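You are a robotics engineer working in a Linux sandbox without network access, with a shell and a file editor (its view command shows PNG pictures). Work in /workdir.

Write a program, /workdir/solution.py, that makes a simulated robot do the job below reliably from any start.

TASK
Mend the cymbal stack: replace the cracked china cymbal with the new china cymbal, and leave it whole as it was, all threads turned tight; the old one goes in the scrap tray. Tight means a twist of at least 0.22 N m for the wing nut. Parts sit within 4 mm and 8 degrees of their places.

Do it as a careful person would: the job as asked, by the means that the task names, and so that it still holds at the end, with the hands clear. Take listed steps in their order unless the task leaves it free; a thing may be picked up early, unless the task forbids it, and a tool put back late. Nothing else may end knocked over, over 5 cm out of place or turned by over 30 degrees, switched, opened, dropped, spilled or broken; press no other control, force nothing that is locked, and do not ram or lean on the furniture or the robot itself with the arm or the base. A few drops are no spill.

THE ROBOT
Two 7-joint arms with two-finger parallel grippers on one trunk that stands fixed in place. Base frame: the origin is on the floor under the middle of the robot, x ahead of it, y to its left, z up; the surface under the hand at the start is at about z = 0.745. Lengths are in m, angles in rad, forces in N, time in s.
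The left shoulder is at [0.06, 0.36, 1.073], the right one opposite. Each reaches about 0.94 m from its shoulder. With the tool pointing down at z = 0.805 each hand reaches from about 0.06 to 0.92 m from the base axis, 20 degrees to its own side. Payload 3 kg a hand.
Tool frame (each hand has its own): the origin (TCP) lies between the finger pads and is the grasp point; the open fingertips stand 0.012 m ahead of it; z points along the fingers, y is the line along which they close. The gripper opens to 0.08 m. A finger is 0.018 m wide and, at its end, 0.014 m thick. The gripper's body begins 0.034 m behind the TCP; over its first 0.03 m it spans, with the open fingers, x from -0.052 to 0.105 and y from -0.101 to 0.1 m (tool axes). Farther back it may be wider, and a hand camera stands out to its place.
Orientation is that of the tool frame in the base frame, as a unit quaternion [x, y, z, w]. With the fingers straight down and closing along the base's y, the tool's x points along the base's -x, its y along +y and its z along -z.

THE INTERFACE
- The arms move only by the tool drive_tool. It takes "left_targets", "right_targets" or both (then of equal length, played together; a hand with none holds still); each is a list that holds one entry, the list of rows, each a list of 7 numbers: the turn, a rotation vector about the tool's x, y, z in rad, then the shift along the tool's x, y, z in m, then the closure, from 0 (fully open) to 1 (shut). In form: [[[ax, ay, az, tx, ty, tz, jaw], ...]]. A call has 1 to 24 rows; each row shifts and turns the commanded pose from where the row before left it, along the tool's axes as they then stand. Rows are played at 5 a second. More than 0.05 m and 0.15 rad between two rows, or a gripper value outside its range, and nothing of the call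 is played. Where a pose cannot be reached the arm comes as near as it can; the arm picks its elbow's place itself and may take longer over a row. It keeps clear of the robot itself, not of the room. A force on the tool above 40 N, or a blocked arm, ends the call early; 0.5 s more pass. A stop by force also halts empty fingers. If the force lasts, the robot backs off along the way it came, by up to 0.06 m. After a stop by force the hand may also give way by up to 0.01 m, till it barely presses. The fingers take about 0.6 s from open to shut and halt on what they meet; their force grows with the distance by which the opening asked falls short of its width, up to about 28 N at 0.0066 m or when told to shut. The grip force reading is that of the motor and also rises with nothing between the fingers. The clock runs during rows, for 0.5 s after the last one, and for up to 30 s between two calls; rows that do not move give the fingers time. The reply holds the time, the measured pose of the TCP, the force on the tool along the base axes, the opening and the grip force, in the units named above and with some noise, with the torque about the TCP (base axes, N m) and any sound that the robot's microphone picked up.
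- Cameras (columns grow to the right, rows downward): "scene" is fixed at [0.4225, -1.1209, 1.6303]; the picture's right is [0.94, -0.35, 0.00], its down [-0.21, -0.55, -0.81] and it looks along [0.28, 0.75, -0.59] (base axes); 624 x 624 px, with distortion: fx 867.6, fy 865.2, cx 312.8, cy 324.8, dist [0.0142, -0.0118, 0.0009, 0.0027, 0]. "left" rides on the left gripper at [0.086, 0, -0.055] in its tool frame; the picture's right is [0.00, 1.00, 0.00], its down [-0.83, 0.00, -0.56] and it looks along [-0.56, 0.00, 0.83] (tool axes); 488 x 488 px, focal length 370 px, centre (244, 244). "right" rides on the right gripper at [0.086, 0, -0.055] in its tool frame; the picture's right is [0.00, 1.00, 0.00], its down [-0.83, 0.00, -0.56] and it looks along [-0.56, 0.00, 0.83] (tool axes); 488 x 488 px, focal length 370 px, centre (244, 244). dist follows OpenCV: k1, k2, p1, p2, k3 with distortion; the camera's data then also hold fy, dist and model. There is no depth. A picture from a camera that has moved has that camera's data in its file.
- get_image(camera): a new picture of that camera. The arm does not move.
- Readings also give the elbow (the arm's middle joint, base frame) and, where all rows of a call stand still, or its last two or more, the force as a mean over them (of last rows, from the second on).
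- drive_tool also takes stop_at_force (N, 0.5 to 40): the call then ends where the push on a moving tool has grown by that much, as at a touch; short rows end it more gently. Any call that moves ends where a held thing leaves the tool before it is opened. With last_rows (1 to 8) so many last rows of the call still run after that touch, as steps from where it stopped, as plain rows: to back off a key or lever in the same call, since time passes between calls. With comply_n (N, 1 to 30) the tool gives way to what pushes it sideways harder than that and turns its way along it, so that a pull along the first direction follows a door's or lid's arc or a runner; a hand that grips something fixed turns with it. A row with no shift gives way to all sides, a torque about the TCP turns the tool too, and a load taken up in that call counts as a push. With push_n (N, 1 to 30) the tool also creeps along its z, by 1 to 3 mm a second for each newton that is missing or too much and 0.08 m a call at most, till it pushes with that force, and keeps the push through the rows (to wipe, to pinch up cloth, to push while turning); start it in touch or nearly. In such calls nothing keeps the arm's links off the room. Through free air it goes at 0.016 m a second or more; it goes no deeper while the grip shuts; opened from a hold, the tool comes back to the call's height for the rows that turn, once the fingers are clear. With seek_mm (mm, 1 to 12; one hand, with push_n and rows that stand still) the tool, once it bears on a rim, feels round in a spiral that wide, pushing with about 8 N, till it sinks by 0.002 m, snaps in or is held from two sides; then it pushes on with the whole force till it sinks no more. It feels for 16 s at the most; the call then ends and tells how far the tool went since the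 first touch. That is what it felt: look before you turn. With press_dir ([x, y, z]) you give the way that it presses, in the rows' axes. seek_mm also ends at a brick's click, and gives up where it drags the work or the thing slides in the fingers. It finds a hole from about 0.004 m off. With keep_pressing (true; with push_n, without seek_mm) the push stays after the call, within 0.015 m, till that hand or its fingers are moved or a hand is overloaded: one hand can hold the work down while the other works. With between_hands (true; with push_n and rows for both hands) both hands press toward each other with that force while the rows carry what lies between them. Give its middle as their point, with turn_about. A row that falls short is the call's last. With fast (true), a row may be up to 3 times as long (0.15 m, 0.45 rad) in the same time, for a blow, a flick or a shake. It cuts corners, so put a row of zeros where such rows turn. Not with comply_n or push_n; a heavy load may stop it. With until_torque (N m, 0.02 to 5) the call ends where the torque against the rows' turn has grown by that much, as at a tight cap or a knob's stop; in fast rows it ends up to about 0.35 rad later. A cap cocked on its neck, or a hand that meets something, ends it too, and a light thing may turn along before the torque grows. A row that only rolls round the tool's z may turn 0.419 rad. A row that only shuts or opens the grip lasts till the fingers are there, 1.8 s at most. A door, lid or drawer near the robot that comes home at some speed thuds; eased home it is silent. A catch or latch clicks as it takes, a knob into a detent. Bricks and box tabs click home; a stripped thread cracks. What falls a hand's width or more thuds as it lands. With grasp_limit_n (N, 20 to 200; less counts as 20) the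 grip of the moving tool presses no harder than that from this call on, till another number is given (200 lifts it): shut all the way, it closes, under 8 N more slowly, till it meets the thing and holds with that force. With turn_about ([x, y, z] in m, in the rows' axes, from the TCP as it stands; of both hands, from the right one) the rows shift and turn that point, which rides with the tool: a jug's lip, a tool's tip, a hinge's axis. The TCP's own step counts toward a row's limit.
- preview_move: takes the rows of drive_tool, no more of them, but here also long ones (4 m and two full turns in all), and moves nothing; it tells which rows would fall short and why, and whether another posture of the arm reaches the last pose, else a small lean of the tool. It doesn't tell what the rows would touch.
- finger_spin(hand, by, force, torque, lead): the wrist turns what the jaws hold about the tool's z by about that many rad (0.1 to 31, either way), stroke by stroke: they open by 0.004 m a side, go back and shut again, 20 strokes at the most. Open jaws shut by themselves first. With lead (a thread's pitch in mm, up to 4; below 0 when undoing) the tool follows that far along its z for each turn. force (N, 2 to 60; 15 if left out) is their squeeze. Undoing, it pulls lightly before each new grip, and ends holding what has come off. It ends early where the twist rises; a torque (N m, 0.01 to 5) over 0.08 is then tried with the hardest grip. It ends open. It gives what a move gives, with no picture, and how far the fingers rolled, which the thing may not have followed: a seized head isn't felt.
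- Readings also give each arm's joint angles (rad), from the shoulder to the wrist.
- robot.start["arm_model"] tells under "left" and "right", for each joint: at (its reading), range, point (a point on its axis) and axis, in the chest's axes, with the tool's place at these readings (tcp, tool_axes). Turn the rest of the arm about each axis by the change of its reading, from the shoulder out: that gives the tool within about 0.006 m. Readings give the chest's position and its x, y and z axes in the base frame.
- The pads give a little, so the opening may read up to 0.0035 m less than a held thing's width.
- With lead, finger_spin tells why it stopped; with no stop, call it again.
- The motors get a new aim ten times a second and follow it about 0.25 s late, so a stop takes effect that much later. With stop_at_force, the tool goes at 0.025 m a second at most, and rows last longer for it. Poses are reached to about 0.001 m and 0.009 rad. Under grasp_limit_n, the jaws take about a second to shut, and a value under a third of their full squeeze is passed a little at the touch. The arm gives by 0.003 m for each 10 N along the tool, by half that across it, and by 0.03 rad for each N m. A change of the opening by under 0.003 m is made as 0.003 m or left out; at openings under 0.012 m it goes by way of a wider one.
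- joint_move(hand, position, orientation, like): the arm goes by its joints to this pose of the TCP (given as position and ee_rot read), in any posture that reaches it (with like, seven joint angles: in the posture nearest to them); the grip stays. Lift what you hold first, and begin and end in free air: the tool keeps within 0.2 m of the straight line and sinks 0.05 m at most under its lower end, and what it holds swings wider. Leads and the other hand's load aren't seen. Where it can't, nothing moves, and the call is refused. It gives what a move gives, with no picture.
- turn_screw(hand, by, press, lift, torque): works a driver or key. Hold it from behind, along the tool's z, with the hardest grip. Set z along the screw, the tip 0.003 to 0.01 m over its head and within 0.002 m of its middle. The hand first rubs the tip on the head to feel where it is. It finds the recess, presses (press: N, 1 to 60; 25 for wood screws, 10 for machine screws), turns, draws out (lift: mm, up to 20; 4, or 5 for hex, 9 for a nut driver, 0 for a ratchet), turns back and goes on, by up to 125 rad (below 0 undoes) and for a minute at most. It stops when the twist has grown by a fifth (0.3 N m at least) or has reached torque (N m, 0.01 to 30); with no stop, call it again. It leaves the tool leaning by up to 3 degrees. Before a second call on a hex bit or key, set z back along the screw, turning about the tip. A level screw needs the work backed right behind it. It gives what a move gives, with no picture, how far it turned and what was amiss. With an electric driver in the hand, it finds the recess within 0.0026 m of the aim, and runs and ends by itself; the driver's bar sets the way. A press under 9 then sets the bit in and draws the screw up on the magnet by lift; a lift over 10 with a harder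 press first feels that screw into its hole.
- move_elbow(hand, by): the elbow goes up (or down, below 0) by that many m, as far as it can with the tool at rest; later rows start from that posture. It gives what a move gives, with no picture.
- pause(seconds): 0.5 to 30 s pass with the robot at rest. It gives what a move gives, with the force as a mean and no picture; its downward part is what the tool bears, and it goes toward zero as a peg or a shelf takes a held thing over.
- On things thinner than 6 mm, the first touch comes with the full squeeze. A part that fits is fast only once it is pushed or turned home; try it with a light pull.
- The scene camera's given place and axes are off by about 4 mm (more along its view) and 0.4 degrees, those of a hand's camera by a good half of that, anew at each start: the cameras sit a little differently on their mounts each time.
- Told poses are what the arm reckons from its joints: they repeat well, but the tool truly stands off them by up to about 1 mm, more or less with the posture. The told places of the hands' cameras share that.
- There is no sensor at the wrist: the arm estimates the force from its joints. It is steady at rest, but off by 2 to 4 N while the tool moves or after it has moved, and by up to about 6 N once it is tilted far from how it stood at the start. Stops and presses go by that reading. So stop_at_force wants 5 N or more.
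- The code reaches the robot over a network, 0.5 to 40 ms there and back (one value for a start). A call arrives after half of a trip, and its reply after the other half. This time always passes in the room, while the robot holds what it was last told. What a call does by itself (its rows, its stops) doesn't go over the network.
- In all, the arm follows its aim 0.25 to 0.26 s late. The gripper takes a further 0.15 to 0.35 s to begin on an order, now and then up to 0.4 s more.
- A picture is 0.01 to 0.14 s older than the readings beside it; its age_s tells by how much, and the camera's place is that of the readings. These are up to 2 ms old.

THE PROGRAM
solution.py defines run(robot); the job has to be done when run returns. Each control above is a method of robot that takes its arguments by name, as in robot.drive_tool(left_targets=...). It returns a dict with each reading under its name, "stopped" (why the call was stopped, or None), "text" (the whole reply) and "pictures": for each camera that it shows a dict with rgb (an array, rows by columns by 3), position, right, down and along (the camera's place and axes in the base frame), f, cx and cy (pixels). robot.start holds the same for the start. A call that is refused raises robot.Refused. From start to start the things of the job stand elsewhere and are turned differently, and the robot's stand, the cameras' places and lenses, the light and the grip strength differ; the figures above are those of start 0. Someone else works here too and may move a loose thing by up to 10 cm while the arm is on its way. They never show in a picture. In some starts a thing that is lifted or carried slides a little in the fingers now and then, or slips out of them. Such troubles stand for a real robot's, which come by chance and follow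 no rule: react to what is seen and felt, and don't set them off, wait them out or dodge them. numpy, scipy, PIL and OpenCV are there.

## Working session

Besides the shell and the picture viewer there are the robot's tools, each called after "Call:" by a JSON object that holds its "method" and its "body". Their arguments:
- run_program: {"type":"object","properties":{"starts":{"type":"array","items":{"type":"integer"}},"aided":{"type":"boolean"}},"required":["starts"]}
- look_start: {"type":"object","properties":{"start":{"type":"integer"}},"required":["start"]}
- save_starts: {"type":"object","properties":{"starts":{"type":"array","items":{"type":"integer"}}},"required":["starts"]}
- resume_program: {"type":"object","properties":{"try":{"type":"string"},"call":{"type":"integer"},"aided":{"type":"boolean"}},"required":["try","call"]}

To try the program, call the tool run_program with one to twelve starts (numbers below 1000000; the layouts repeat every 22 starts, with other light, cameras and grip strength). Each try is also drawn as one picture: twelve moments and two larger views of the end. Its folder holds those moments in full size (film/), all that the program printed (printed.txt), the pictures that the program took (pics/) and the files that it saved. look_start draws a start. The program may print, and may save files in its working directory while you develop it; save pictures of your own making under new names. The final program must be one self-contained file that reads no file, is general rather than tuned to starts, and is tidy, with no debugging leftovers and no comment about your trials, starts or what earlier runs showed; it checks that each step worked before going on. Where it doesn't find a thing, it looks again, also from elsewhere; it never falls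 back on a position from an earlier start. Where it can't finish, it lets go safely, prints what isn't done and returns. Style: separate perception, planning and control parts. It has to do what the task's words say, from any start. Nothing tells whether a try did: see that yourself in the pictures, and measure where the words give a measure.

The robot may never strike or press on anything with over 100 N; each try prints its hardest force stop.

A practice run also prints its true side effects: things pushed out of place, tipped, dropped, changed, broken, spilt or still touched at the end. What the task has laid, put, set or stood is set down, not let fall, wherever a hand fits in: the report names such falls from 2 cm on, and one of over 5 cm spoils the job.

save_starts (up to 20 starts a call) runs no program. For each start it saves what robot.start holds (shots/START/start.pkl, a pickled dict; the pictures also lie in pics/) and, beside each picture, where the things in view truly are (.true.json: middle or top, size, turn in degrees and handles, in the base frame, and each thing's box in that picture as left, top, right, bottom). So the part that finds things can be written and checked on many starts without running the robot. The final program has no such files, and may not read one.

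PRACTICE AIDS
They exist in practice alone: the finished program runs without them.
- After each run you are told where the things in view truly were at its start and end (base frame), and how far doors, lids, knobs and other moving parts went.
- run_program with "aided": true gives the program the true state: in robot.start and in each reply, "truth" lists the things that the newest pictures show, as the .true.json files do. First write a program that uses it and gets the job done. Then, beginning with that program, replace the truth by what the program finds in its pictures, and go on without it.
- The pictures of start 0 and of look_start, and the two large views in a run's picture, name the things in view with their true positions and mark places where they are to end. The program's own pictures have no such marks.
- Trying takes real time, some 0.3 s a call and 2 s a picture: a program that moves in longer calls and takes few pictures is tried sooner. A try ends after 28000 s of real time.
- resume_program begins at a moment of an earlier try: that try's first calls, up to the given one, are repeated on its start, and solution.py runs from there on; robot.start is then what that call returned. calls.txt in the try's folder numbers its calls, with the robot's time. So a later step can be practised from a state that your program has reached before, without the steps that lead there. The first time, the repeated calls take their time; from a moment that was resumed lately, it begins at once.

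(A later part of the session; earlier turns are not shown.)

```bash
cd /workdir; ls; cat build.sh; wc -l src/*; cat src/z_resume.py; cat src/z_log.py
```

```text
aided1.py
base2.py
build.sh
colourtest.py
dev.py
ed.py
explore_base.py
feltgeo.py
final.py
geo.py
lib.py
m1.png
m2.png
merit.py
mont.py
pics
rolltest.py
runs
scores.py
searchtest.py
shots
show.py
show.txt
showlog.sh
slides.py
solution.py
src
src_v1
src_v2
src_v3
start0
stats.py
tw1.png
tw2.png
twists.py
cd /workdir; cat src/p*.py > final.py
if [ "$1" = final ]; then cp final.py solution.py; else cat final.py src/z_log.py > solution.py; fi
python3 -c "import solution" && wc -l final.py
   28 src/p0_head.py
  246 src/p1_core.py
  249 src/p2_parts.py
  152 src/p3_plan.py
  118 src/p4_arm.py
  514 src/p5_job.py
   28 src/z_drop.py
   86 src/z_log.py
   18 src/z_resume.py
 1439 total


# ===== development only: carry on from a moment of an earlier try =====
def _resume(robot):
    robot.start = dict(robot.drive_tool(left_targets=[[[0, 0, 0, 0, 0, 0, 0.0]]]))
    robot.start['pictures'] = {s: robot.get_image(camera=s)['pictures'][s] for s in ('left', 'right')}
    job = Job(robot)
    job.left.home = [0.222, -0.14, 0.094, 2.225, 0.016, 1.052, 0.309]
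    job.tip = np.array(TIP); job.peg = job.tip + [0.025, -0.245, -0.045]
    wishes = {job.nut: (-0.04, 0.305), job.bell: (-0.15, 0.13), job.top_felt: (-0.03, 0.21), job.middle_felt: (-0.15, 0.28), job.cracked: (-0.165, -0.14), job.new: (-0.165, -0.14)}
    for p, w in wishes.items():
        p.parking = at_height(job.tip[:2] + w, TABLE_Z); p.pose = upright(p.parking + UP * p.kind.height)
    job.new.pose = upright(job.peg - UP * 0.012)
    for step in SETUP(job):
        print('step ->', job.attempt(step, times=4))
    job.attempt(partial(job.rest, job.left), times=1)
_run = _resume
def lost(job, part): part.pose = upright(at_height(job.left.pose.at, TABLE_Z + part.kind.height))


# ===== development logging (not part of the final program) =====
import time as _time, pickle as _pickle, traceback as _tb
np.set_printoptions(precision=1, suppress=True, linewidth=200)
_L = {'f': None, 'n': 0, 't': 0, 'truth': [], 'T0': _time.time(), 'views': {}, 'job': None, 'notes': []}
def _log(*a):
    if _L['f'] is None: _L['f'] = open('log.txt', 'w')
    print('%4d %6.1f %4d' % (_L['n'], _L['t'], _time.time() - _L['T0']), *a, file=_L['f'], flush=True)
class _Robot:
    def __init__(s, r): s.r = r; s.start = r.start; s.Refused = r.Refused
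    def __getattr__(s, name):
        def call(**k):
            rep = getattr(s.r, name)(**k); _L['n'] += 1; _L['t'] = rep.get('time', _L['t'])
            if name == 'get_image':
                _L['truth'] = rep.get('truth', [])
                tr = ['%s%s t%s y%s' % (t['name'].replace('cymbal', '').strip()[:5], [round(v * 1000) for v in t['centre']], t.get('tilt'), t.get('yaw')) for t in _L['truth'] if 'centre' in t and any(w in t['name'] for w in ('felt', 'nut', 'bell', 'china', 'stand'))]
                _log('PIC', k['camera'], *tr)
            else:
                sd = 'left' if 'left_targets' in k or k.get('hand') == 'left' else 'right'
                ex = [l[:90] for l in rep['text'].split('\n') if not l.startswith(('left_', 'right_', 'chest', 'time', 'left joints', 'right joints', 'stops so')) and l.strip()]
                R = Rotation.from_quat(rep[sd + '_ee_rot']).as_matrix()
                _log('  ', sd[0], len(k.get(sd + '_targets', [[]])[0]), np.array(rep[sd + '_position']) * 1000, 'y%.2f' % yaw_and_lean(R, sd)[0], 'F', rep[sd + '_wrist_force'], 'Mz', rep[sd + '_moment'][2], 'j', rep[sd + '_joint angles'][4:6], 'w', rep[sd + '_opening'], rep[sd + '_grasp_force'], {a: b for a, b in k.items() if 'targets' not in a} or '', ex or '')
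                if 'heard' in rep['text']: _L['notes'].append('%d:%s' % (_L['n'], [e for e in ex if 'heard' in e]))
            return rep
        return call
def _wrap_fit(f):
    def g(view, shape, guess, *a, **k):
        m = f(view, shape, guess, *a, **k)
        import sys
        who = sys._getframe(1).f_code.co_name
        if who not in ('search', 'find_mount', '<genexpr>', '<listcomp>', 'recognise', 'f1'):
            _log('      fit', who, m.pose.at * 1000, 'd', (m.pose.at - guess.at) * 1000, 'tilt %.1f yaw %.0f score %.2f seen %.2f' % (np.degrees(m.pose.tilt), np.degrees(m.pose.yaw), m.score, m.seen))
        return m
    return g
fit = _wrap_fit(fit)
_search = search
def search(view, kind, *a, **k):
    m = _search(view, kind, *a, **k)
    _log('      search', kind and kind.radius, m and (m.at * 1000, round(np.degrees(m.yaw)), round(np.degrees(m.tilt))))
    return m
_look = Arm.look
def _look2(self):
    v = _look(self); _L['views'][_L['n']] = dict(side=self.side, opening=self.opening, mount=tuple(self.mount), truth=_L['truth'])
    _pickle.dump(_L['views'], open('views.pkl', 'wb'))
    return v
Arm.look = _look2
def _wrap(name):
    f = getattr(Job, name)
    def g(self, *a, **k):
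        _log('>>', name, *[x.name for x in a if isinstance(x, Part)])
        return f(self, *a, **k)
    setattr(Job, name, g)
for _n in 'find_stack find_supplies sight_stack locate reach_round lift set_down scrap aim_at_rod thread_on put_on take_off_nut put_on_nut free_hand nut_is_free twist_nut topple fetch'.split():
    if hasattr(Job, _n): _wrap(_n)
def _sb(self, *a):
    Exception.__init__(self, *a); _log('!! SETBACK', *a); _L['notes'].append('%d:%s' % (_L['n'], a[0]))
Setback.__init__ = _sb
_run = run
def run(robot):
    try: _run(_Robot(robot))
    except Exception: _log(_tb.format_exc()); print(_tb.format_exc()[-600:])
    print('calls', _L['n'], 'sim', _L['t'], 'real', int(_time.time() - _L['T0']), " | ".join(_L["notes"]).replace("has slipped out of the fingers", "slipped").replace("the ", "")[:600])
_tw = Job.twist_nut
def _tw2(self):
    y = self.left.yaw; t = _tw(self); _L['notes'].append('twist %.2f after %d deg' % (t, np.degrees(y - self.left.yaw))); return t
Job.twist_nut = _tw2
_sw = Job.swing_for
def _sw2(self, *a):
    s = _sw(self, *a); _log('      swing', round(s, 2)); return s
Job.swing_for = _sw2
_rec = recognise
def recognise(view, kind, guess, bounds, *a):
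    global fit
    ms = []; f0 = fit
    def f1(*x, **k): ms.append(f0(*x, **k)); return ms[-1]
    fit = f1
    try: p = _rec(view, kind, guess, bounds, *a)
    finally: fit = f0
    m = ([x for x in ms if x.pose is p] or ms)[0]
    _log('      fit', 'held' if bounds is HELD else 'recognise', m.pose.at * 1000, 'd', (m.pose.at - guess.at) * 1000, 'tilt %.1f yaw %.0f score %.2f seen %.2f' % (np.degrees(m.pose.tilt), np.degrees(m.pose.yaw), m.score, m.seen), 'tier', [x is m for x in ms].index(True), '' if p else 'NONE')
    if p and bounds is HELD and np.linalg.norm(p.at - guess.at) > 0.0028: _L['notes'].append('slide%.0f' % (1000 * np.linalg.norm(p.at - guess.at)))
    return p
_uw = Arm.unwind
def _uw2(self): _L['notes'].append('%d:unwind' % _L['n']); _uw(self)
Arm.unwind = _uw2
```

```bash
cd /workdir; cat src/p0_head.py src/p1_core.py src/p2_parts.py
```

```text
"""Mend the cymbal stack: swap the cracked china cymbal for the new one."""
from collections import namedtuple
from contextlib import suppress
from functools import cached_property, partial
from itertools import chain

import cv2
import numpy as np
from scipy.spatial.transform import Rotation

UP = np.array([0.0, 0.0, 1.0])


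def turn(rotation_vector):
    return Rotation.from_rotvec(rotation_vector).as_matrix()


def rotation_vector(matrix):
    return Rotation.from_matrix(matrix).as_rotvec()


def gap(a, b):
    """Horizontal distance between two places."""
    return float(np.hypot(a[0] - b[0], a[1] - b[1]))


def at_height(place, z):
    return np.array([place[0], place[1], z])


# ---------------------------------------------------------------------------
# Perception: pictures, and outlines of known shapes fitted to them
# ---------------------------------------------------------------------------

ANY, RED, DARK = range(3)       # kinds of edge: any contrast, red inside, dark inside


class Pose(namedtuple('Pose', 'at axes')):
    def world(self, points):
        return points @ self.axes.T + self.at

    def local(self, points):
        return (points - self.at) @ self.axes

    def moved(self, step):
        return Pose(self.at + step[:3], turn(step[3:]) @ self.axes)

    def carrying(self, inner):
        return Pose(self.world(inner.at), self.axes @ inner.axes)

    def inverse(self):
        return Pose(-self.at @ self.axes, self.axes.T)

    def raised(self, by):
        return Pose(self.at + UP * by, self.axes)

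    @property
    def tilt(self):
        return float(np.arccos(np.clip(self.axes[2, 2], -1, 1)))

    @property
    def yaw(self):
        return float(np.arctan2(self.axes[1, 0], self.axes[0, 0]))


def upright(place, yaw=0.0):
    return Pose(np.array(place, float), turn(UP * yaw))


CAMERA = Pose(np.array([0.0856, 0.0, -0.0543]),         # a hand's camera in its tool's frame
              np.array([[0, 1, 0], [-0.8268, 0, -0.5625], [-0.5625, 0, 0.8268]]).T)


class View:
    """A hand camera's picture. `mount` is the true camera within the told one."""

    def __init__(self, picture, opening, mount=upright([0, 0, 0])):
        told = Pose(np.array(picture['position'], float),
                    np.column_stack([picture[k] for k in ('right', 'down', 'along')]))
        self.camera = told.carrying(mount)
        self.tool = told.carrying(CAMERA.inverse())
        self.focal = picture['f']
        self.centre = np.array([picture['cx'], picture['cy']]) - 0.5
        rgb = cv2.GaussianBlur(picture['rgb'].astype(np.float32), (0, 0), 0.7)
        r, g, b = cv2.split(rgb)
        self.rgb = rgb
        self.last_pixel = np.array(r.shape[::-1]) - 1
        self.red = np.clip((r - g - 1.5 * np.maximum(g - b, 0)) / (r + g + b + 20), 0, 0.4)
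        self.layers = np.dstack([np.sqrt(rgb), self.red])
        self.free = np.pad(np.ones(np.array(r.shape) - 4, np.float32), 2)
        if opening is not None:
            self._mask_fingers(opening)

    def _mask_fingers(self, opening):
        pad = [(x, y, z) for x in (-0.009, 0.009) for y in (0, 0.014) for z in (-0.005, 0.011)]
        shank = [(x, y, z) for x in (-0.010, 0.010)
                 for y, z in ((0.008, -0.005), (0.015, -0.005), (0.025, -0.035), (0.045, -0.035))]
        for side in (-1, 1):
            for corners in (pad, shank):
                self.mask(self.tool.world((np.array(corners) + [0, opening / 2, 0]) * [1, side, 1]))

    def mask(self, points):
        """Leave out the part of the picture that a convex thing covers."""
        hull = cv2.convexHull(self.project(points).round().astype(np.int32))
        cv2.fillConvexPoly(self.free, hull, 0)
        cv2.polylines(self.free, [hull], True, 0, 5)

    def project(self, points):
        q = self.camera.local(points)
        return self.centre + self.focal * q[..., :2] / np.maximum(q[..., 2:], 1e-3)

    def on_plane(self, pixels, z):
        rays = np.dstack([(pixels - self.centre) / self.focal, np.ones(pixels.shape[:2])]) @ self.camera.axes.T
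        return self.camera.at + rays * (z - self.camera.at[2]) / np.minimum(rays[..., 2:], -0.05)

    @cached_property
    def edge_field(self):
        """Each pixel's edge as a vector at twice its direction, with a length of up to one."""
        tones = self.layers * np.float32([1, 1, 1, 15])
        dx, dy = cv2.Sobel(tones, -1, 1, 0) / 8, cv2.Sobel(tones, -1, 0, 1) / 8
        field = np.dstack([np.sum(dx * dx - dy * dy, 2), np.sum(2 * dx * dy, 2)])
        field *= (self.free / (np.linalg.norm(field, axis=2) + 0.15))[..., None]
        return cv2.GaussianBlur(field, (0, 0), 1.0)

    def sample(self, image, pixels, outside=cv2.BORDER_REPLICATE):
        return cv2.remap(image, pixels.astype(np.float32), None, cv2.INTER_LINEAR, borderMode=outside)

    def shows(self, pixels):
        columns, rows = np.clip(pixels + 0.5, 0, self.last_pixel).astype(int).T
        return self.free[rows, columns] > 0.5


Outline = namedtuple('Outline', 'points tangents kinds weights')


def join(outlines):
    return Outline(*map(np.concatenate, zip(*outlines)))


def circle(radius, height, kind=ANY, count=48, weight=1.0, inside=True):
    angles = np.linspace(0, 2 * np.pi, count, endpoint=False)
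    c, s, zero = np.cos(angles), np.sin(angles), np.zeros(count)
    return Outline(np.column_stack([radius * c, radius * s, zero + height]),
                   np.column_stack([-s, c, zero]) * (1 if inside else -1),
                   np.full(count, kind), zero + weight)


def segment(start, end, kind=ANY, count=12, weight=1.0):
    """A straight edge; seen from the camera, its inside lies to the left."""
    points = np.linspace(start, end, count)
    return Outline(points, np.tile(points[-1] - points[0], (count, 1)),
                   np.full(count, kind), np.full(count, weight))


def unhidden(outline, eye, cylinders):
    """The part of an outline that no upright cylinder (radius, bottom, top) hides from the eye."""
    p, rays = outline.points, eye - outline.points
    rise = np.where(np.abs(rays[:, 2]) < 1e-6, 1e-6, rays[:, 2])
    nearest = -np.sum(p[:, :2] * rays[:, :2], 1) / (np.sum(rays[:, :2] ** 2, 1) + 1e-12)
    seen = np.ones(len(p), bool)
    for radius, bottom, top in cylinders:
        first, last = np.sort([(bottom - p[:, 2]) / rise, (top - p[:, 2]) / rise], axis=0)
        first = np.maximum(first, 0)
        closest = p[:, :2] + np.clip(nearest, first, last)[:, None] * rays[:, :2]
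        seen &= (last <= first + 1e-4) | (np.hypot(*closest.T) > radius - 2e-4)
    return Outline(*(a[seen] for a in outline))


Match = namedtuple('Match', 'pose score seen')


class EdgeProfiles:
    """Edge strength along the normals of a projected outline."""
    STEP = 0.5

    def __init__(self, view, shape, pose, spread, span):
        outline = shape(pose.local(view.camera.at))
        pixels = view.project(pose.world(outline.points))
        shown = view.shows(pixels)
        self.seen = outline.weights[shown].sum() / (outline.weights.sum() + 1e-9)
        self.outline = outline = Outline(*(a[shown] for a in outline))
        if shown.sum() < 8:
            self.seen = 0.0
            return
        pixels = pixels[shown]
        ahead = outline.points + 1e-4 * outline.tangents / np.linalg.norm(outline.tangents, axis=1)[:, None]
        along = view.project(pose.world(ahead)) - pixels
        along /= np.linalg.norm(along, axis=1)[:, None] + 1e-12
        normals = along[:, ::-1] * [-1, 1]
        self.pixels, self.normals = pixels, normals
        self.slopes = np.column_stack([
            np.sum((view.project(pose.moved(step).world(outline.points)) - pixels) * normals, 1) * 100
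            for step in np.diag(spread) / 100])
        half = int(min(span * np.abs(self.slopes).sum(1).max() + 4, 60) / self.STEP)
        self.offsets = np.arange(-half, half + 1) * self.STEP
        grid = pixels[:, None] + normals[:, None] * self.offsets[:, None]
        tones = np.mean([view.sample(view.layers, grid + k * along[:, None]) for k in (-1, 0, 1)], 0)
        change = np.gradient(tones, self.STEP, axis=1)
        by_kind = np.stack([np.linalg.norm(change[..., :3], axis=2) / 0.45,
                            -change[..., 3] / 0.025,
                            change[..., :3].mean(2) / 0.25])
        self.raw = np.maximum(by_kind[outline.kinds, np.arange(len(pixels))], 0)
        self.raw *= view.sample(view.free, grid, cv2.BORDER_CONSTANT) > 0.5
        self.strength = (self.raw / (self.raw + 1)).astype(np.float32)

    def best_step(self, span, samples):
        """The change of pose, in spreads, that lays the outline on the strongest edges."""
        random = np.random.default_rng(0)
        rows = np.arange(len(self.strength))
        kept = np.zeros((1, 6))
        for scale in span * 0.45 ** np.arange(6):
            steps = kept[random.integers(len(kept), size=samples)] + scale * random.uniform(-1, 1, (samples, 6))
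            steps = np.clip(np.vstack([kept, steps]), -span, span)
            blur = max(0.12 * scale * np.abs(self.slopes).sum(1).mean() / self.STEP, 0.3)
            strength = cv2.GaussianBlur(self.strength, (2 * int(2 * blur) + 3, 1), blur)
            columns = ((steps @ self.slopes.T - self.offsets[0]) / self.STEP + 0.5).astype(int)
            values = strength[rows, np.clip(columns, 0, len(self.offsets) - 1)] @ self.outline.weights
            kept = steps[np.argsort(-values)[:12]]
        return kept[0]

    def nearest_edges(self, within):
        """For each point, the offset (px) and the strength of the best edge near it."""
        raw = self.raw
        peaks = (raw[:, 1:-1] >= raw[:, :-2]) & (raw[:, 1:-1] > raw[:, 2:])
        merit = peaks * self.strength[:, 1:-1] * np.exp(-0.5 * (self.offsets[1:-1] / within) ** 2)
        rows, best = np.arange(len(raw)), merit.argmax(1) + 1
        before, peak, after = raw[rows, best - 1], raw[rows, best], raw[rows, best + 1]
        shift = np.clip(0.5 * (after - before) / np.maximum(2 * peak - before - after, 1e-6), -0.5, 0.5)
        return self.offsets[best] + shift * self.STEP, merit.max(1)


def fit(view, shape, guess, shift, rise=0.0, tilt=0.0, yaw=0.0, samples=500):
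    """Fit a shape near a guessed pose; the four bounds tell how far it may be off."""
    spread = np.array([shift, shift, rise, tilt, tilt, yaw])
    pose, total = guess, np.zeros(6)
    for span in (1.0, 0.25):
        profiles = EdgeProfiles(view, shape, pose, spread, span)
        if not profiles.seen:
            return Match(guess, 0.0, 0.0)
        step = profiles.best_step(span, samples) * (spread > 0)
        pose, total = pose.moved(step * spread), total + step
    for within in (1.5, 1.0, 1.0):
        profiles = EdgeProfiles(view, shape, pose, spread, 0)
        if not profiles.seen:
            return Match(guess, 0.0, 0.0)
        offsets, merit = profiles.nearest_edges(within)
        weights = merit * profiles.outline.weights
        weighted = profiles.slopes.T * weights
        step = np.linalg.solve(weighted @ profiles.slopes + 2 * np.eye(6), weighted @ offsets - 2 * total)
        pose, total = pose.moved(step * spread), total + step
    return Match(pose, float(weights.sum() / profiles.outline.weights.sum()), profiles.seen)


def finger_outline(eye):
    """Where the dark pads meet the light fingers, with the jaws wide open."""
    edges = []
    for side in (-1, 1):
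        ends = [((0.009, 0.04916, 0.008), (0.009, 0.04916, -0.003)),
                ((0.008, 0.04827, -0.0048), (-0.008, 0.04827, -0.0048)),
                ((0.009, 0.047, -0.0048), (0.009, 0.041, -0.0048))]
        for pair, kind, count in zip(ends, (DARK, DARK, ANY), (20, 20, 8)):
            edges.append(segment(*(np.array(pair) * [1, side, 1])[::-side], kind, count))
    return join(edges)


def find_mount(picture):
    """The camera's true place on its mount, from where it sees the open fingers, and the fit's score."""
    view = View(picture, None)
    view.camera = upright([0, 0, 0])
    tool = CAMERA.inverse()
    rough = max((fit(view, finger_outline, tool.raised(depth), 0.007, 0.006, samples=1500)
                 for depth in (-0.006, 0.0, 0.006)), key=lambda match: match.score)
    match = fit(view, finger_outline, rough.pose, 0.002, 0.002, yaw=0.012)
    return tool.carrying(match.pose.inverse()), match.score


# ---------------------------------------------------------------------------
# Perception: the parts. Each has its origin in the middle of its top face.
# ---------------------------------------------------------------------------

def sides(radius, bottom, top, eye, kind=ANY, count=8):
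    """The two contour lines of an upright cylinder."""
    bearing = np.arctan2(eye[1], eye[0])
    half = np.arccos(min(radius / (np.hypot(eye[0], eye[1]) + 1e-9), 1))
    weight = min(half, 1.0) + 1e-3
    lines = []
    for sign, heights in ((1, (bottom, top)), (-1, (top, bottom))):
        foot = radius * np.array([np.cos(bearing + sign * half), np.sin(bearing + sign * half)])
        lines.append(segment(at_height(foot, heights[0]), at_height(foot, heights[1]), kind, count, weight))
    return join(lines)


def cymbal_outline(radius, drop):
    def outline(eye):
        return join([unhidden(circle(radius, -drop, count=96), eye, [(0.0245, -0.017, -0.0015)]),
                     circle(0.0233, 0, count=40, weight=0.6),
                     unhidden(circle(0.0245, -0.0015, count=40, weight=0.6), eye, [(0.0233, -0.0015, 0)]),
                     circle(0.0053, 0, count=24)])
    return outline


def felt_outline(eye, squash=1.0):
    """Between the fingers a felt is narrower, along its y, by the factor `squash`."""
    scale = np.array([1, squash, 1])
    top, eye = circle(0.0177, 0, RED), eye / scale
    facing = top.points[:, :2] @ eye[:2] > 0.0177 ** 2
    outline = join([top._replace(kinds=np.where(facing, ANY, RED)),
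                    unhidden(circle(0.0177, -0.018, weight=0.6), eye, [(0.0178, -0.018, 0)]),
                    circle(0.0045, 0, count=20)])
    return outline._replace(points=outline.points * scale, tangents=outline.tangents * scale)


def rolled_felt_outline(eye):
    """A felt that stands on its rim, with its axis along x."""
    felt = Pose(np.array([0.009, 0, -0.0177]), turn([0, np.pi / 2, 0]))
    eye = felt.local(eye)
    rims = unhidden(join([circle(0.0177, 0), circle(0.0177, -0.018)]), eye, [(0.0178, -0.018, 0)])
    outline = join([rims, sides(0.0177, -0.018, 0, eye, RED)])
    return outline._replace(points=felt.world(outline.points), tangents=outline.tangents @ felt.axes.T)


def nut_outline(eye):
    hub = [(0.0078, -0.011, 0)]
    profile = [(0.008, 0.0006), (0.015, 0.008), (0.0222, 0.0072), (0.0204, -0.0065)]
    wings = []
    for wing in (-1, 1):
        for face in (-0.00175, 0.00175):
            corners = [np.array([wing * x, face, z]) for x, z in profile]
            edges = 3 if face * eye[1] > 0 or wing * eye[0] > 0.03 else 2
            wings += [segment(a, b, count=5) for a, b in zip(corners[:edges], corners[1:])]
    return join([circle(0.0042, 0, count=24), circle(0.0078, 0, count=32),
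                 unhidden(join([circle(0.012, -0.011, count=32, weight=0.6)] + wings), eye, hub)])


def rod_outline(eye):
    return join([circle(0.0031, 0, count=24),
                 unhidden(circle(0.004, -0.0012, count=24, weight=0.5), eye, [(0.0033, -0.0012, 0)]),
                 sides(0.004, -0.011, -0.002, eye)])


def square(half, height):
    """The sides of a level square, without its corners."""
    corners = half * np.array([[1, 1, 0], [-1, 1, 0], [-1, -1, 0], [1, -1, 0], [1, 1, 0]]) + UP * height
    return join([segment(0.9 * a + 0.1 * b, 0.1 * a + 0.9 * b, count=24) for a, b in zip(corners, corners[1:])])


def tray_outline(eye):
    return square(0.1125, 0)


# height: from the lowest point to the origin; seat: what it adds to a stack;
# solids: cylinders (radius, bottom, top) that hide what is below them.
Kind = namedtuple('Kind', 'outline radius height seat solids colour symmetry')
CUP = (0.0245, -0.017, 0)
CHINA = Kind(cymbal_outline(0.090, 0.0287), 0.090, 0.030, 0.002, (CUP, (0.090, -0.029, -0.028)), 'brass', None)
BELL = Kind(cymbal_outline(0.065, 0.0238), 0.065, 0.026, 0.002, (CUP, (0.065, -0.024, -0.023)), 'steel', None)
FELT = Kind(felt_outline, 0.0175, 0.018, 0.018, ((0.0175, -0.018, 0),), 'red', None)
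ROLLED_FELT = Kind(rolled_felt_outline, 0.009, 0.035, 0.0, (), 'red', np.pi)
NUT = Kind(nut_outline, 0.023, 0.014, 0.014, ((0.012, -0.014, -0.011), (0.0078, -0.011, 0)), None, np.pi)
TRAY = Kind(tray_outline, 0.1125, 0.021, 0.0, (), 'orange', np.pi / 2)

STACK = (FELT, CHINA, FELT, BELL, FELT, NUT)        # from the bottom up
ROD_LENGTH = 0.071                                  # above the shoulder that bears the stack


def level_in_stack(count):
    """Height over the rod's tip of the top of the stack's lowest `count` parts."""
    return sum(kind.seat for kind in STACK[:count]) - ROD_LENGTH


def stack_outline(count):
    """The stand with its lowest `count` parts, about the rod's tip; the nut is left out."""
    def outline(eye):
        outlines, solids = [], [(0.004, -ROD_LENGTH, 0)]
        for index in range(count, 0, -1):
            kind, level = STACK[index - 1], level_in_stack(index)
            if kind is not NUT:
                own = kind.outline(eye - UP * level)
                outlines.append(unhidden(own._replace(points=own.points + UP * level), eye, solids))
            solids += [(radius, bottom + level, top + level) for radius, bottom, top in kind.solids]
        return join(outlines)
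    return outline


def stack_kind(count):
    return Kind(stack_outline(count), CHINA.radius, ROD_LENGTH, 0.0, (), None, None)


def has_colour(view, kind, pose):
    """Whether the picture shows the colour of that kind of part on a band across its face (red: only there)."""
    if kind.colour is None:
        return True
    bow = circle(0.7 * kind.radius, -0.85 * kind.height)
    band = {'red': circle(0.75 * kind.radius, 0), 'orange': square(0.9 * kind.radius, -0.01)}.get(kind.colour, bow)
    pixels = view.project(pose.world(band.points))
    pixels = pixels[view.shows(pixels)][None]
    if pixels.shape[1] < 6:
        return False
    r, g, b = view.sample(view.rgb, pixels)[0].T + 1
    surroundings = view.sample(view.red, view.project(pose.world(circle(0.03, 0).points))[None])
    return {'red': np.median(view.sample(view.red, pixels)) > max(0.2, 3 * np.percentile(surroundings, 70)),
            'orange': np.median(g / r) < 0.56 and np.median(b / r) < 0.45,
            'brass': np.median(b / r) < 0.45,
            'steel': np.median(b / r) > 0.45}[kind.colour]


def candidates(view, shape, z, yaws, allowed):
    """The poses at height z, among the allowed places, whose outline meets the most edges, with their votes."""
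    stride = 2
    pixels = np.stack(np.meshgrid(*[np.arange(0, size, stride) for size in view.free.shape[::-1]]), -1)
    places = view.on_plane(pixels, z)
    mask = allowed(places)
    if not mask.any():
        return []
    places, found = places[mask], []
    middle = places.mean(0)
    for yaw in yaws:
        pose = upright(middle, yaw)
        outline = shape(pose.local(view.camera.at))
        outline = Outline(*(a[::len(outline.points) // 64 + 1] for a in outline))
        offsets = outline.points @ pose.axes.T
        along = view.project(middle + offsets + 1e-4 * outline.tangents @ pose.axes.T) - view.project(middle + offsets)
        doubled = 2 * np.arctan2(along[:, 0], -along[:, 1])
        votes = np.zeros(len(places))
        for offset, angle, weight in zip(offsets, doubled, outline.weights):
            columns, rows = np.clip(view.project(places + offset) + 0.5, 0, view.last_pixel).astype(int).T
            votes += view.edge_field[rows, columns] @ (weight * np.array([np.cos(angle), np.sin(angle)]))
        votes /= outline.weights.sum()
        for _ in range(3):
            best = votes.argmax()
            found.append((votes[best], upright(places[best], yaw)))
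            votes[np.linalg.norm(places - places[best], axis=1) < 0.012] = -1
    return found


def anywhere(places):
    return np.ones(places.shape[:-1], bool)


def within(centre, radius):
    return lambda places: np.linalg.norm((places - centre)[..., :2], axis=-1) < radius


def clutter(view, pose, radius):
    """How busy the picture is on a ring round a place: on a patterned ground any outline meets edges."""
    pixels = view.project(pose.world(circle(radius, 0, count=96).points))
    return float(np.linalg.norm(view.sample(view.edge_field, pixels[None])[0], axis=1).mean())


def propped_up(pose, height):
    """Poses of a part of that height that leans on something, with its underside where it was."""
    for lean in np.vstack([circle(0.3, 0, count=6).points, circle(0.6, 0, count=10).points]):
        yield Pose(pose.at + (turn(lean) @ UP - UP) * height, turn(lean) @ pose.axes)


def search(view, kind, heights, allowed, least=0.45, stray=False):
    """The pose of a kind of part with its origin near one of the heights, or None. A stray one may lie aslant."""
    def merit(match):
        plausible = match.seen > 0.4 and has_colour(view, kind, match.pose) and allowed(match.pose.at)
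        return plausible * (match.score - (clutter(view, match.pose, kind.radius + 0.015) if stray else 0))

    yaws, play = (np.arange(12) * kind.symmetry / 12, 0.2) if kind.symmetry else ([0.0], 0.0)
    found = sorted((c for z in heights for c in candidates(view, kind.outline, z, yaws, allowed)), key=lambda c: -c[0])
    guesses = [pose for _, pose in found if has_colour(view, kind, pose)][:6]
    matches = [fit(view, kind.outline, pose, 0.004, 0.008, yaw=play, samples=300) for pose in guesses]
    if stray and not kind.symmetry and max(map(merit, matches), default=0) < 0.45:
        matches += [fit(view, kind.outline, lean, 0.012, 0.015, 0.2, play, samples=300)
                    for pose in guesses for lean in propped_up(pose, kind.height)]
    best = max(matches, key=merit, default=None)
    return best.pose if best and merit(best) > least else None


# How far a part may be from where it is thought to be, as (shift, rise, tilt); the likeliest case comes first.
IN_PLACE = ((0.004, 0.002, 0.0),)
RESTING = ((0.006, 0.006, 0.0), (0.008, 0.008, 0.15), (0.012, 0.014, 0.4))
REACHED = IN_PLACE + ((0.006, 0.006, 0.15),)
HELD = ((0.0015, 0.0015, 0.04), (0.005, 0.005, 0.12), (0.012, 0.012, 0.4))


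def recognise(view, kind, guess, bounds, least=0.33):
    """The pose of a part that is thought to be near `guess`, or None. Wider bounds have to fit clearly better."""
    best = None
    for shift, rise, tilt in bounds:
        yaw = 0.0 if not kind.symmetry else tilt or 0.6
        match = fit(view, kind.outline, guess, shift, rise, tilt, yaw, samples=900)
        if best is None or match.score > best.score + 0.04:
            best = match
    return best.pose if best.score > least and best.seen > 0.4 and has_colour(view, kind, best.pose) else None


def recognise_rod(view, tip, count):
    """The place of the rod's bare tip, thought to be near `tip` over `count` parts, or None."""
    whole = fit(view, lambda eye: join([stack_outline(count)(eye), rod_outline(eye)]), upright(tip), 0.005)
    rod = fit(view, rod_outline, whole.pose, 0.002)
    return rod.pose.at if min(whole.score, rod.score) > 0.33 else None


def recognise_held(view, kind, hold, opening):
    """The pose of the part in the fingers, last known as `hold` in the tool's frame, or None."""
    guess, squashed = view.tool.carrying(hold), upright([0, 0, 0])
    if kind is FELT:
        kind = kind._replace(outline=partial(felt_outline, squash=(opening - 0.0004) / 0.0354))
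        across = guess.axes.T @ view.tool.axes[:, 1]
        squashed = upright([0, 0, 0], np.arctan2(-across[0], across[1]))
    pose = recognise(view, kind, guess.carrying(squashed), HELD)
    return pose and pose.carrying(squashed.inverse())


def colour_at(views, points):
    """The hue of the places as (log green/red, log blue/red); NaN where no view shows them."""
    hues = np.full((len(points), 2), np.nan)
    for view in views:
        pixels = view.project(points)
        shown = view.shows(pixels)
        rgb = view.sample(view.rgb, pixels[None])[0] + 5
        hues[shown] = np.log(rgb[:, 1:] / rgb[:, :1])[shown]
    return hues


def bare_share(views, place, radius, table_hue):
    """How much of a disc on the table is seen to be bare."""
    points = place + np.vstack([circle(r, 0, count=24).points for r in radius * np.sqrt(np.linspace(0.05, 1, 6))])
    return float(np.mean(np.all(np.abs(colour_at(views, points) - table_hue) < [0.15, 0.3], axis=1)))
```

```bash
cd /workdir; cat src/p3_plan.py src/p4_arm.py
```

```text
# ---------------------------------------------------------------------------
# Planning: attitudes, grips, places and paths
# ---------------------------------------------------------------------------

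TABLE_Z = 0.745
DOWN = np.diag([-1.0, 1.0, -1.0])       # the tool's axes, fingers down, at a yaw of zero
LEAN = 0.61                             # leaning by this, the hand's camera looks straight down
SIGN = {'left': 1, 'right': -1}
PITCH = 0.00125                         # of the nut's thread
NUT_REST = 0.0087                       # the loose nut's top over the rod's tip
NUT_YAWS = (-3.9, 1.3)                  # what the left wrist allows

# opening: to reach round the part; squeeze: the opening asked to hold it; widths: what it may then read;
# over: the TCP's height over the part's top. Felt is held gently, or it would bind on the rod.
Grip = namedtuple('Grip', 'opening squeeze widths over')
GRIPS = {CHINA: Grip(0.08, 0.0, [0.049], 0.0025), BELL: Grip(0.08, 0.0, [0.049], 0.001),
         FELT: Grip(0.06, 0.0325, [0.033], 0.0015), NUT: Grip(0.058, 0.0, [0.0145, 0.044], 0.004)}


def attitude(yaw, lean=(0.0, 0.0, 0.0)):
    return turn(lean) @ turn(UP * yaw) @ DOWN


def yaw_and_lean(axes, side):
    """The inverse of attitude(), with the yaw inside the range of that arm's wrist."""
    axis = np.cross(-UP, axes[:, 2])
    lean = axis * np.arctan2(np.linalg.norm(axis), -axes[2, 2]) / (np.linalg.norm(axis) + 1e-12)
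    middle = -1.2 * SIGN[side]
    return wrapped(Pose(None, turn(-lean) @ axes @ DOWN).yaw, middle - np.pi, 2 * np.pi), lean


def wrapped(angle, least, period):
    return (angle - least) % period + least


def bearing(side, place):
    """The direction from an arm's shoulder to a place, as an angle."""
    return float(np.arctan2(place[1] - 0.36 * SIGN[side], place[0] - 0.06))


def outward(side, place, swing=0.0):
    return turn(UP * (bearing(side, place) + swing))[:, 0]


def leaning(side, place, swing=0.0, lean=LEAN):
    """Fingers slanting outward with the camera on top: the palm clears the rod and the view is from above."""
    return attitude(bearing(side, place) + swing - np.pi, lean * np.cross(outward(side, place, swing), UP))


def viewpoint(side, place, height):
    """The tool's pose that far over a place, with the place in the middle of the picture."""
    return Pose(place + UP * height - outward(side, place) * np.interp(height, [0.08, 0.2], [0.004, 0.04]),
                leaning(side, place))


def resting_pose(side):
    place = np.array([0.6, 0.38 * SIGN[side], 1.0])
    return Pose(place, leaning(side, place))


def survey_places(side):
    """Places of the table to look at, the likeliest first."""
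    return [np.array([x, y * SIGN[side], TABLE_Z]) for x, y in
            ((0.78, 0.2), (0.62, 0.2), (0.76, 0.45), (0.72, -0.02), (0.56, 0.45), (0.56, -0.02))]


def levelling(axis):
    """The least turn that stands an axis upright; a slight slant is let be."""
    crooked = np.cross(axis, UP)
    sine = np.linalg.norm(crooked)
    return turn(crooked * np.arcsin(sine) / sine) if sine > 0.06 else np.eye(3)


def grip_pose(side, kind, pose, swing=0.0, lowest_yaw=-1.84):
    """Where the tool grips a part: the nut from above by its hub, the others leaning, by their sides."""
    over = UP * GRIPS[kind].over
    if kind is NUT:
        grip = Pose(over, attitude(wrapped(pose.yaw + swing, lowest_yaw, np.pi)))
    else:
        away = outward(side, pose.at, swing)
        lean = LEAN + min(pose.axes[:, 2] @ away + 0.05, 0)     # the wrist cannot follow a part that tips toward it
        grip = Pose(over - 0.004 * away, leaning(side, pose.at, swing, lean))
    return Pose(pose.at, levelling(pose.axes[:, 2]).T).carrying(grip)


def fingertips(kind):
    """The tips of the fingers in the tool's frame, opened to reach round a kind of part."""
    return np.array([(0, side * (GRIPS[kind].opening / 2 + 0.007), 0.016) for side in (-1, 1)])


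def clearest_swing(side, kind, pose, wish, obstacles):
    """The turn of a grip about the vertical, near the wished one, that keeps the hand off cylinders (top, radius)."""
    hand = np.vstack([fingertips(kind), [(x, y, -0.034) for x in (-0.035, 0.03) for y in np.linspace(-0.09, 0.09, 7)]])

    def cost(swing):
        points = grip_pose(side, kind, pose, swing).world(hand)
        return 0.005 * abs(swing - wish) + sum(max(radius + 0.012 - gap(point, top), 0) for top, radius in obstacles
                                               for point in points if point[2] < top[2] + 0.003)
    return min([0.0, np.pi / 2] if kind is NUT else [wish, *np.linspace(-0.6, 1.2, 7) * SIGN[side]], key=cost)


def placing_pose(side, kind, hold, top):
    """The tool's pose that brings a held part's top, level, to a place."""
    axes = attitude(0.0) if kind is NUT else leaning(side, top)
    axes = levelling(axes @ hold.axes[:, 2]) @ axes
    return Pose(top - axes @ hold.at, axes)


def lowest(kind, pose):
    """The height of a part's lowest point."""
    return pose.at[2] - kind.height * np.cos(pose.tilt) - kind.radius * np.sin(pose.tilt)


def between(side, start, goal, share):
    """The pose a share of the way from start to goal, turning within the wrist's range."""
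    (yaw, lean), (last_yaw, last_lean) = yaw_and_lean(start.axes, side), yaw_and_lean(goal.axes, side)
    return Pose(start.at + share * (goal.at - start.at),
                attitude(yaw + share * (last_yaw - yaw), lean + share * (last_lean - lean)))


def path(side, start, goal, hanging, posts):
    """Waypoints that keep the hand, and what hangs below its TCP, just clear of the table and the posts."""
    if gap(start.at, goal.at) < 0.004:
        return [goal]
    poses = [between(side, start, goal, share) for share in np.linspace(0, 1, 21)]
    needed = np.array([max([TABLE_Z + 0.03] + [post[2] for post in posts if gap(post, pose.at) < 0.135])
                       for pose in poses]) + 0.01 + hanging
    needed[[0, -1]] = np.maximum(needed[[0, -1]], [start.at[2], goal.at[2]])
    corners = [0]
    while corners[-1] < len(poses) - 1:
        ahead = needed[corners[-1] + 1:] - needed[corners[-1]]
        slopes = ahead / np.arange(1, len(ahead) + 1)
        corners.append(corners[-1] + 1 + np.flatnonzero(slopes > slopes.max() - 1e-6)[-1])
    return [Pose(at_height(poses[i].at, needed[i]), poses[i].axes) for i in corners] + [goal]


def choose_places(views, tip, wishes):
    """For each wish (offset from the stack, radius), the nearest bare place on the table."""
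    wanted = [at_height(tip[:2] + offset, TABLE_Z) for offset, _ in wishes]
    table_hue = np.nanmedian(colour_at(views, np.vstack([w + circle(0.03, 0).points for w in wanted])), 0)
    shifts = np.array([(x, y, 0) for x in np.arange(-8, 9, 2) for y in np.arange(-8, 9, 2)]) / 100
    chosen = []
    for wish, (_, radius) in zip(wanted, wishes):
        def cost(place):
            crowded = gap(place, tip) < 0.19 or any(gap(place, other) < radius + size + 0.025
                                                     for other, size in chosen)
            bare = bare_share(views, place, min(radius + 0.025, 0.06), table_hue)
            return gap(place, wish) + (1 - bare) + crowded
        chosen.append((min(wish + shifts, key=cost), radius))
    return [place for place, _ in chosen]


# ---------------------------------------------------------------------------
# Control: one arm
# ---------------------------------------------------------------------------

class Setback(Exception):
    """A step did not work as meant; another attempt may."""


class Arm:
    def __init__(self, robot, side):
        self.robot, self.side = robot, side
        self.closure = 0.0
        self.offset = np.zeros(3)       # the TCP as the camera's place gives it, less its own reading
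        self.mount, self.mount_score = find_mount(robot.start['pictures'][side])
        self.home = robot.start[f'{side}_joint angles']
        self._read(robot.start)

    def _read(self, reply):
        self.told = Pose(np.array(reply[f'{self.side}_position']),
                         Rotation.from_quat(reply[f'{self.side}_ee_rot']).as_matrix())
        self.opening = reply[f'{self.side}_opening']
        self.squeeze = reply[f'{self.side}_grasp_force']
        self.gripping = self.squeeze > 0.8 and self.opening > 0.002
        self.twist = reply[f'{self.side}_moment'][2]
        self.rolled_over = abs(reply[f'{self.side}_joint angles'][4]) > 2.0

    def _order(self, control, **arguments):
        try:
            reply = control(**arguments)
        except self.robot.Refused as refusal:
            raise Setback(f'a move of the {self.side} hand was refused: {refusal}')
        self._read(reply)
        return reply['stopped']

    @property
    def pose(self):
        return Pose(self.told.at + self.offset, self.told.axes)

    @property
    def yaw(self):
        return yaw_and_lean(self.told.axes, self.side)[0]

    def look(self):
        picture = self.robot.get_image(camera=self.side)['pictures'][self.side]
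        if self.mount_score < 0.7 and self.closure == 0:
            self.mount, self.mount_score = max((self.mount, self.mount_score), find_mount(picture),
                                               key=lambda found: found[1])
        view = View(picture, self.opening, self.mount)
        self.offset = view.tool.at - self.told.at
        return view

    def drive(self, steps, **options):
        """Play steps (turn and shift along the tool's axes); returns why they were stopped, or None."""
        rows = [[*map(float, step), self.closure] for step in steps]
        for first in range(0, len(rows), 24):
            stop = self._order(self.robot.drive_tool, **{f'{self.side}_targets': [rows[first:first + 24]]}, **options)
            if stop:
                return stop
        return None

    def follow(self, waypoints, stride=0.035, **options):
        steps, here = [], self.pose
        for waypoint in waypoints:
            start = here
            (yaw, lean), (last_yaw, last_lean) = (yaw_and_lean(p.axes, self.side) for p in (start, waypoint))
            swing = abs(last_yaw - yaw) + np.linalg.norm(last_lean - lean)
            count = int(max(np.linalg.norm(waypoint.at - start.at) / stride, swing / 0.14)) + 1
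            if waypoint is not waypoints[-1] and np.linalg.norm(waypoint.at - start.at) + swing < 0.001:
                continue
            for share in np.arange(1, count + 1) / count:
                there = between(self.side, start, waypoint, share)
                step = here.inverse().carrying(there)
                steps.append([*rotation_vector(step.axes), *step.at])
                here = there
        return self.drive(steps + [np.zeros(6)], **options)

    def distance_to(self, pose):
        return float(np.linalg.norm(pose.at - self.pose.at))

    def settle(self, pose):
        """Go the last millimetres to a pose."""
        if self.distance_to(pose) > 0.002 or np.abs(pose.axes - self.pose.axes).max() > 0.015:
            self.follow([pose])
        for _ in range(3):
            if self.distance_to(pose) > 0.0006:
                self.follow([Pose(0.7 * pose.at + 0.3 * self.pose.at, self.pose.axes)])
        if self.distance_to(pose) > 0.003:
            raise Setback(f'the {self.side} hand cannot get to {np.round(pose.at, 3)}')

    def feel_to(self, pose, stride=0.005, limit=8):
        """Go straight to a pose unless something is in the way; a first stop may be the reading's noise."""
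        stops = 0
        for _ in range(3):
            stops += bool(self.follow([pose], stride, stop_at_force=limit))
            if self.distance_to(pose) < 0.002 or stops == 2:
                break
            stride = min(stride, 0.002)
        return self.distance_to(pose) < 0.002

    def roll(self, angle, pitch=0.0, stride=0.4, **options):
        """Turn the upright hand by a yaw, rising with it as on a thread."""
        count = int(abs(angle) / stride) + 1
        step = np.array([0, 0, -angle, 0, 0, -pitch * angle / (2 * np.pi)]) / count
        return self.drive([step] * count + [np.zeros(6)], **options)

    def set_opening(self, opening):
        self.closure = float(1 - opening / 0.08)
        self.drive([np.zeros(6)])

    def hold_still(self):
        return self.drive([np.zeros(6)] * 3)

    def unwind(self):
        """Take up the first posture again, with the tool where it is; this needs free air all round."""
        self._order(self.robot.joint_move, hand=self.side, position=self.told.at.tolist(),
                    orientation=Rotation.from_matrix(self.told.axes).as_quat().tolist(), like=list(self.home))
```

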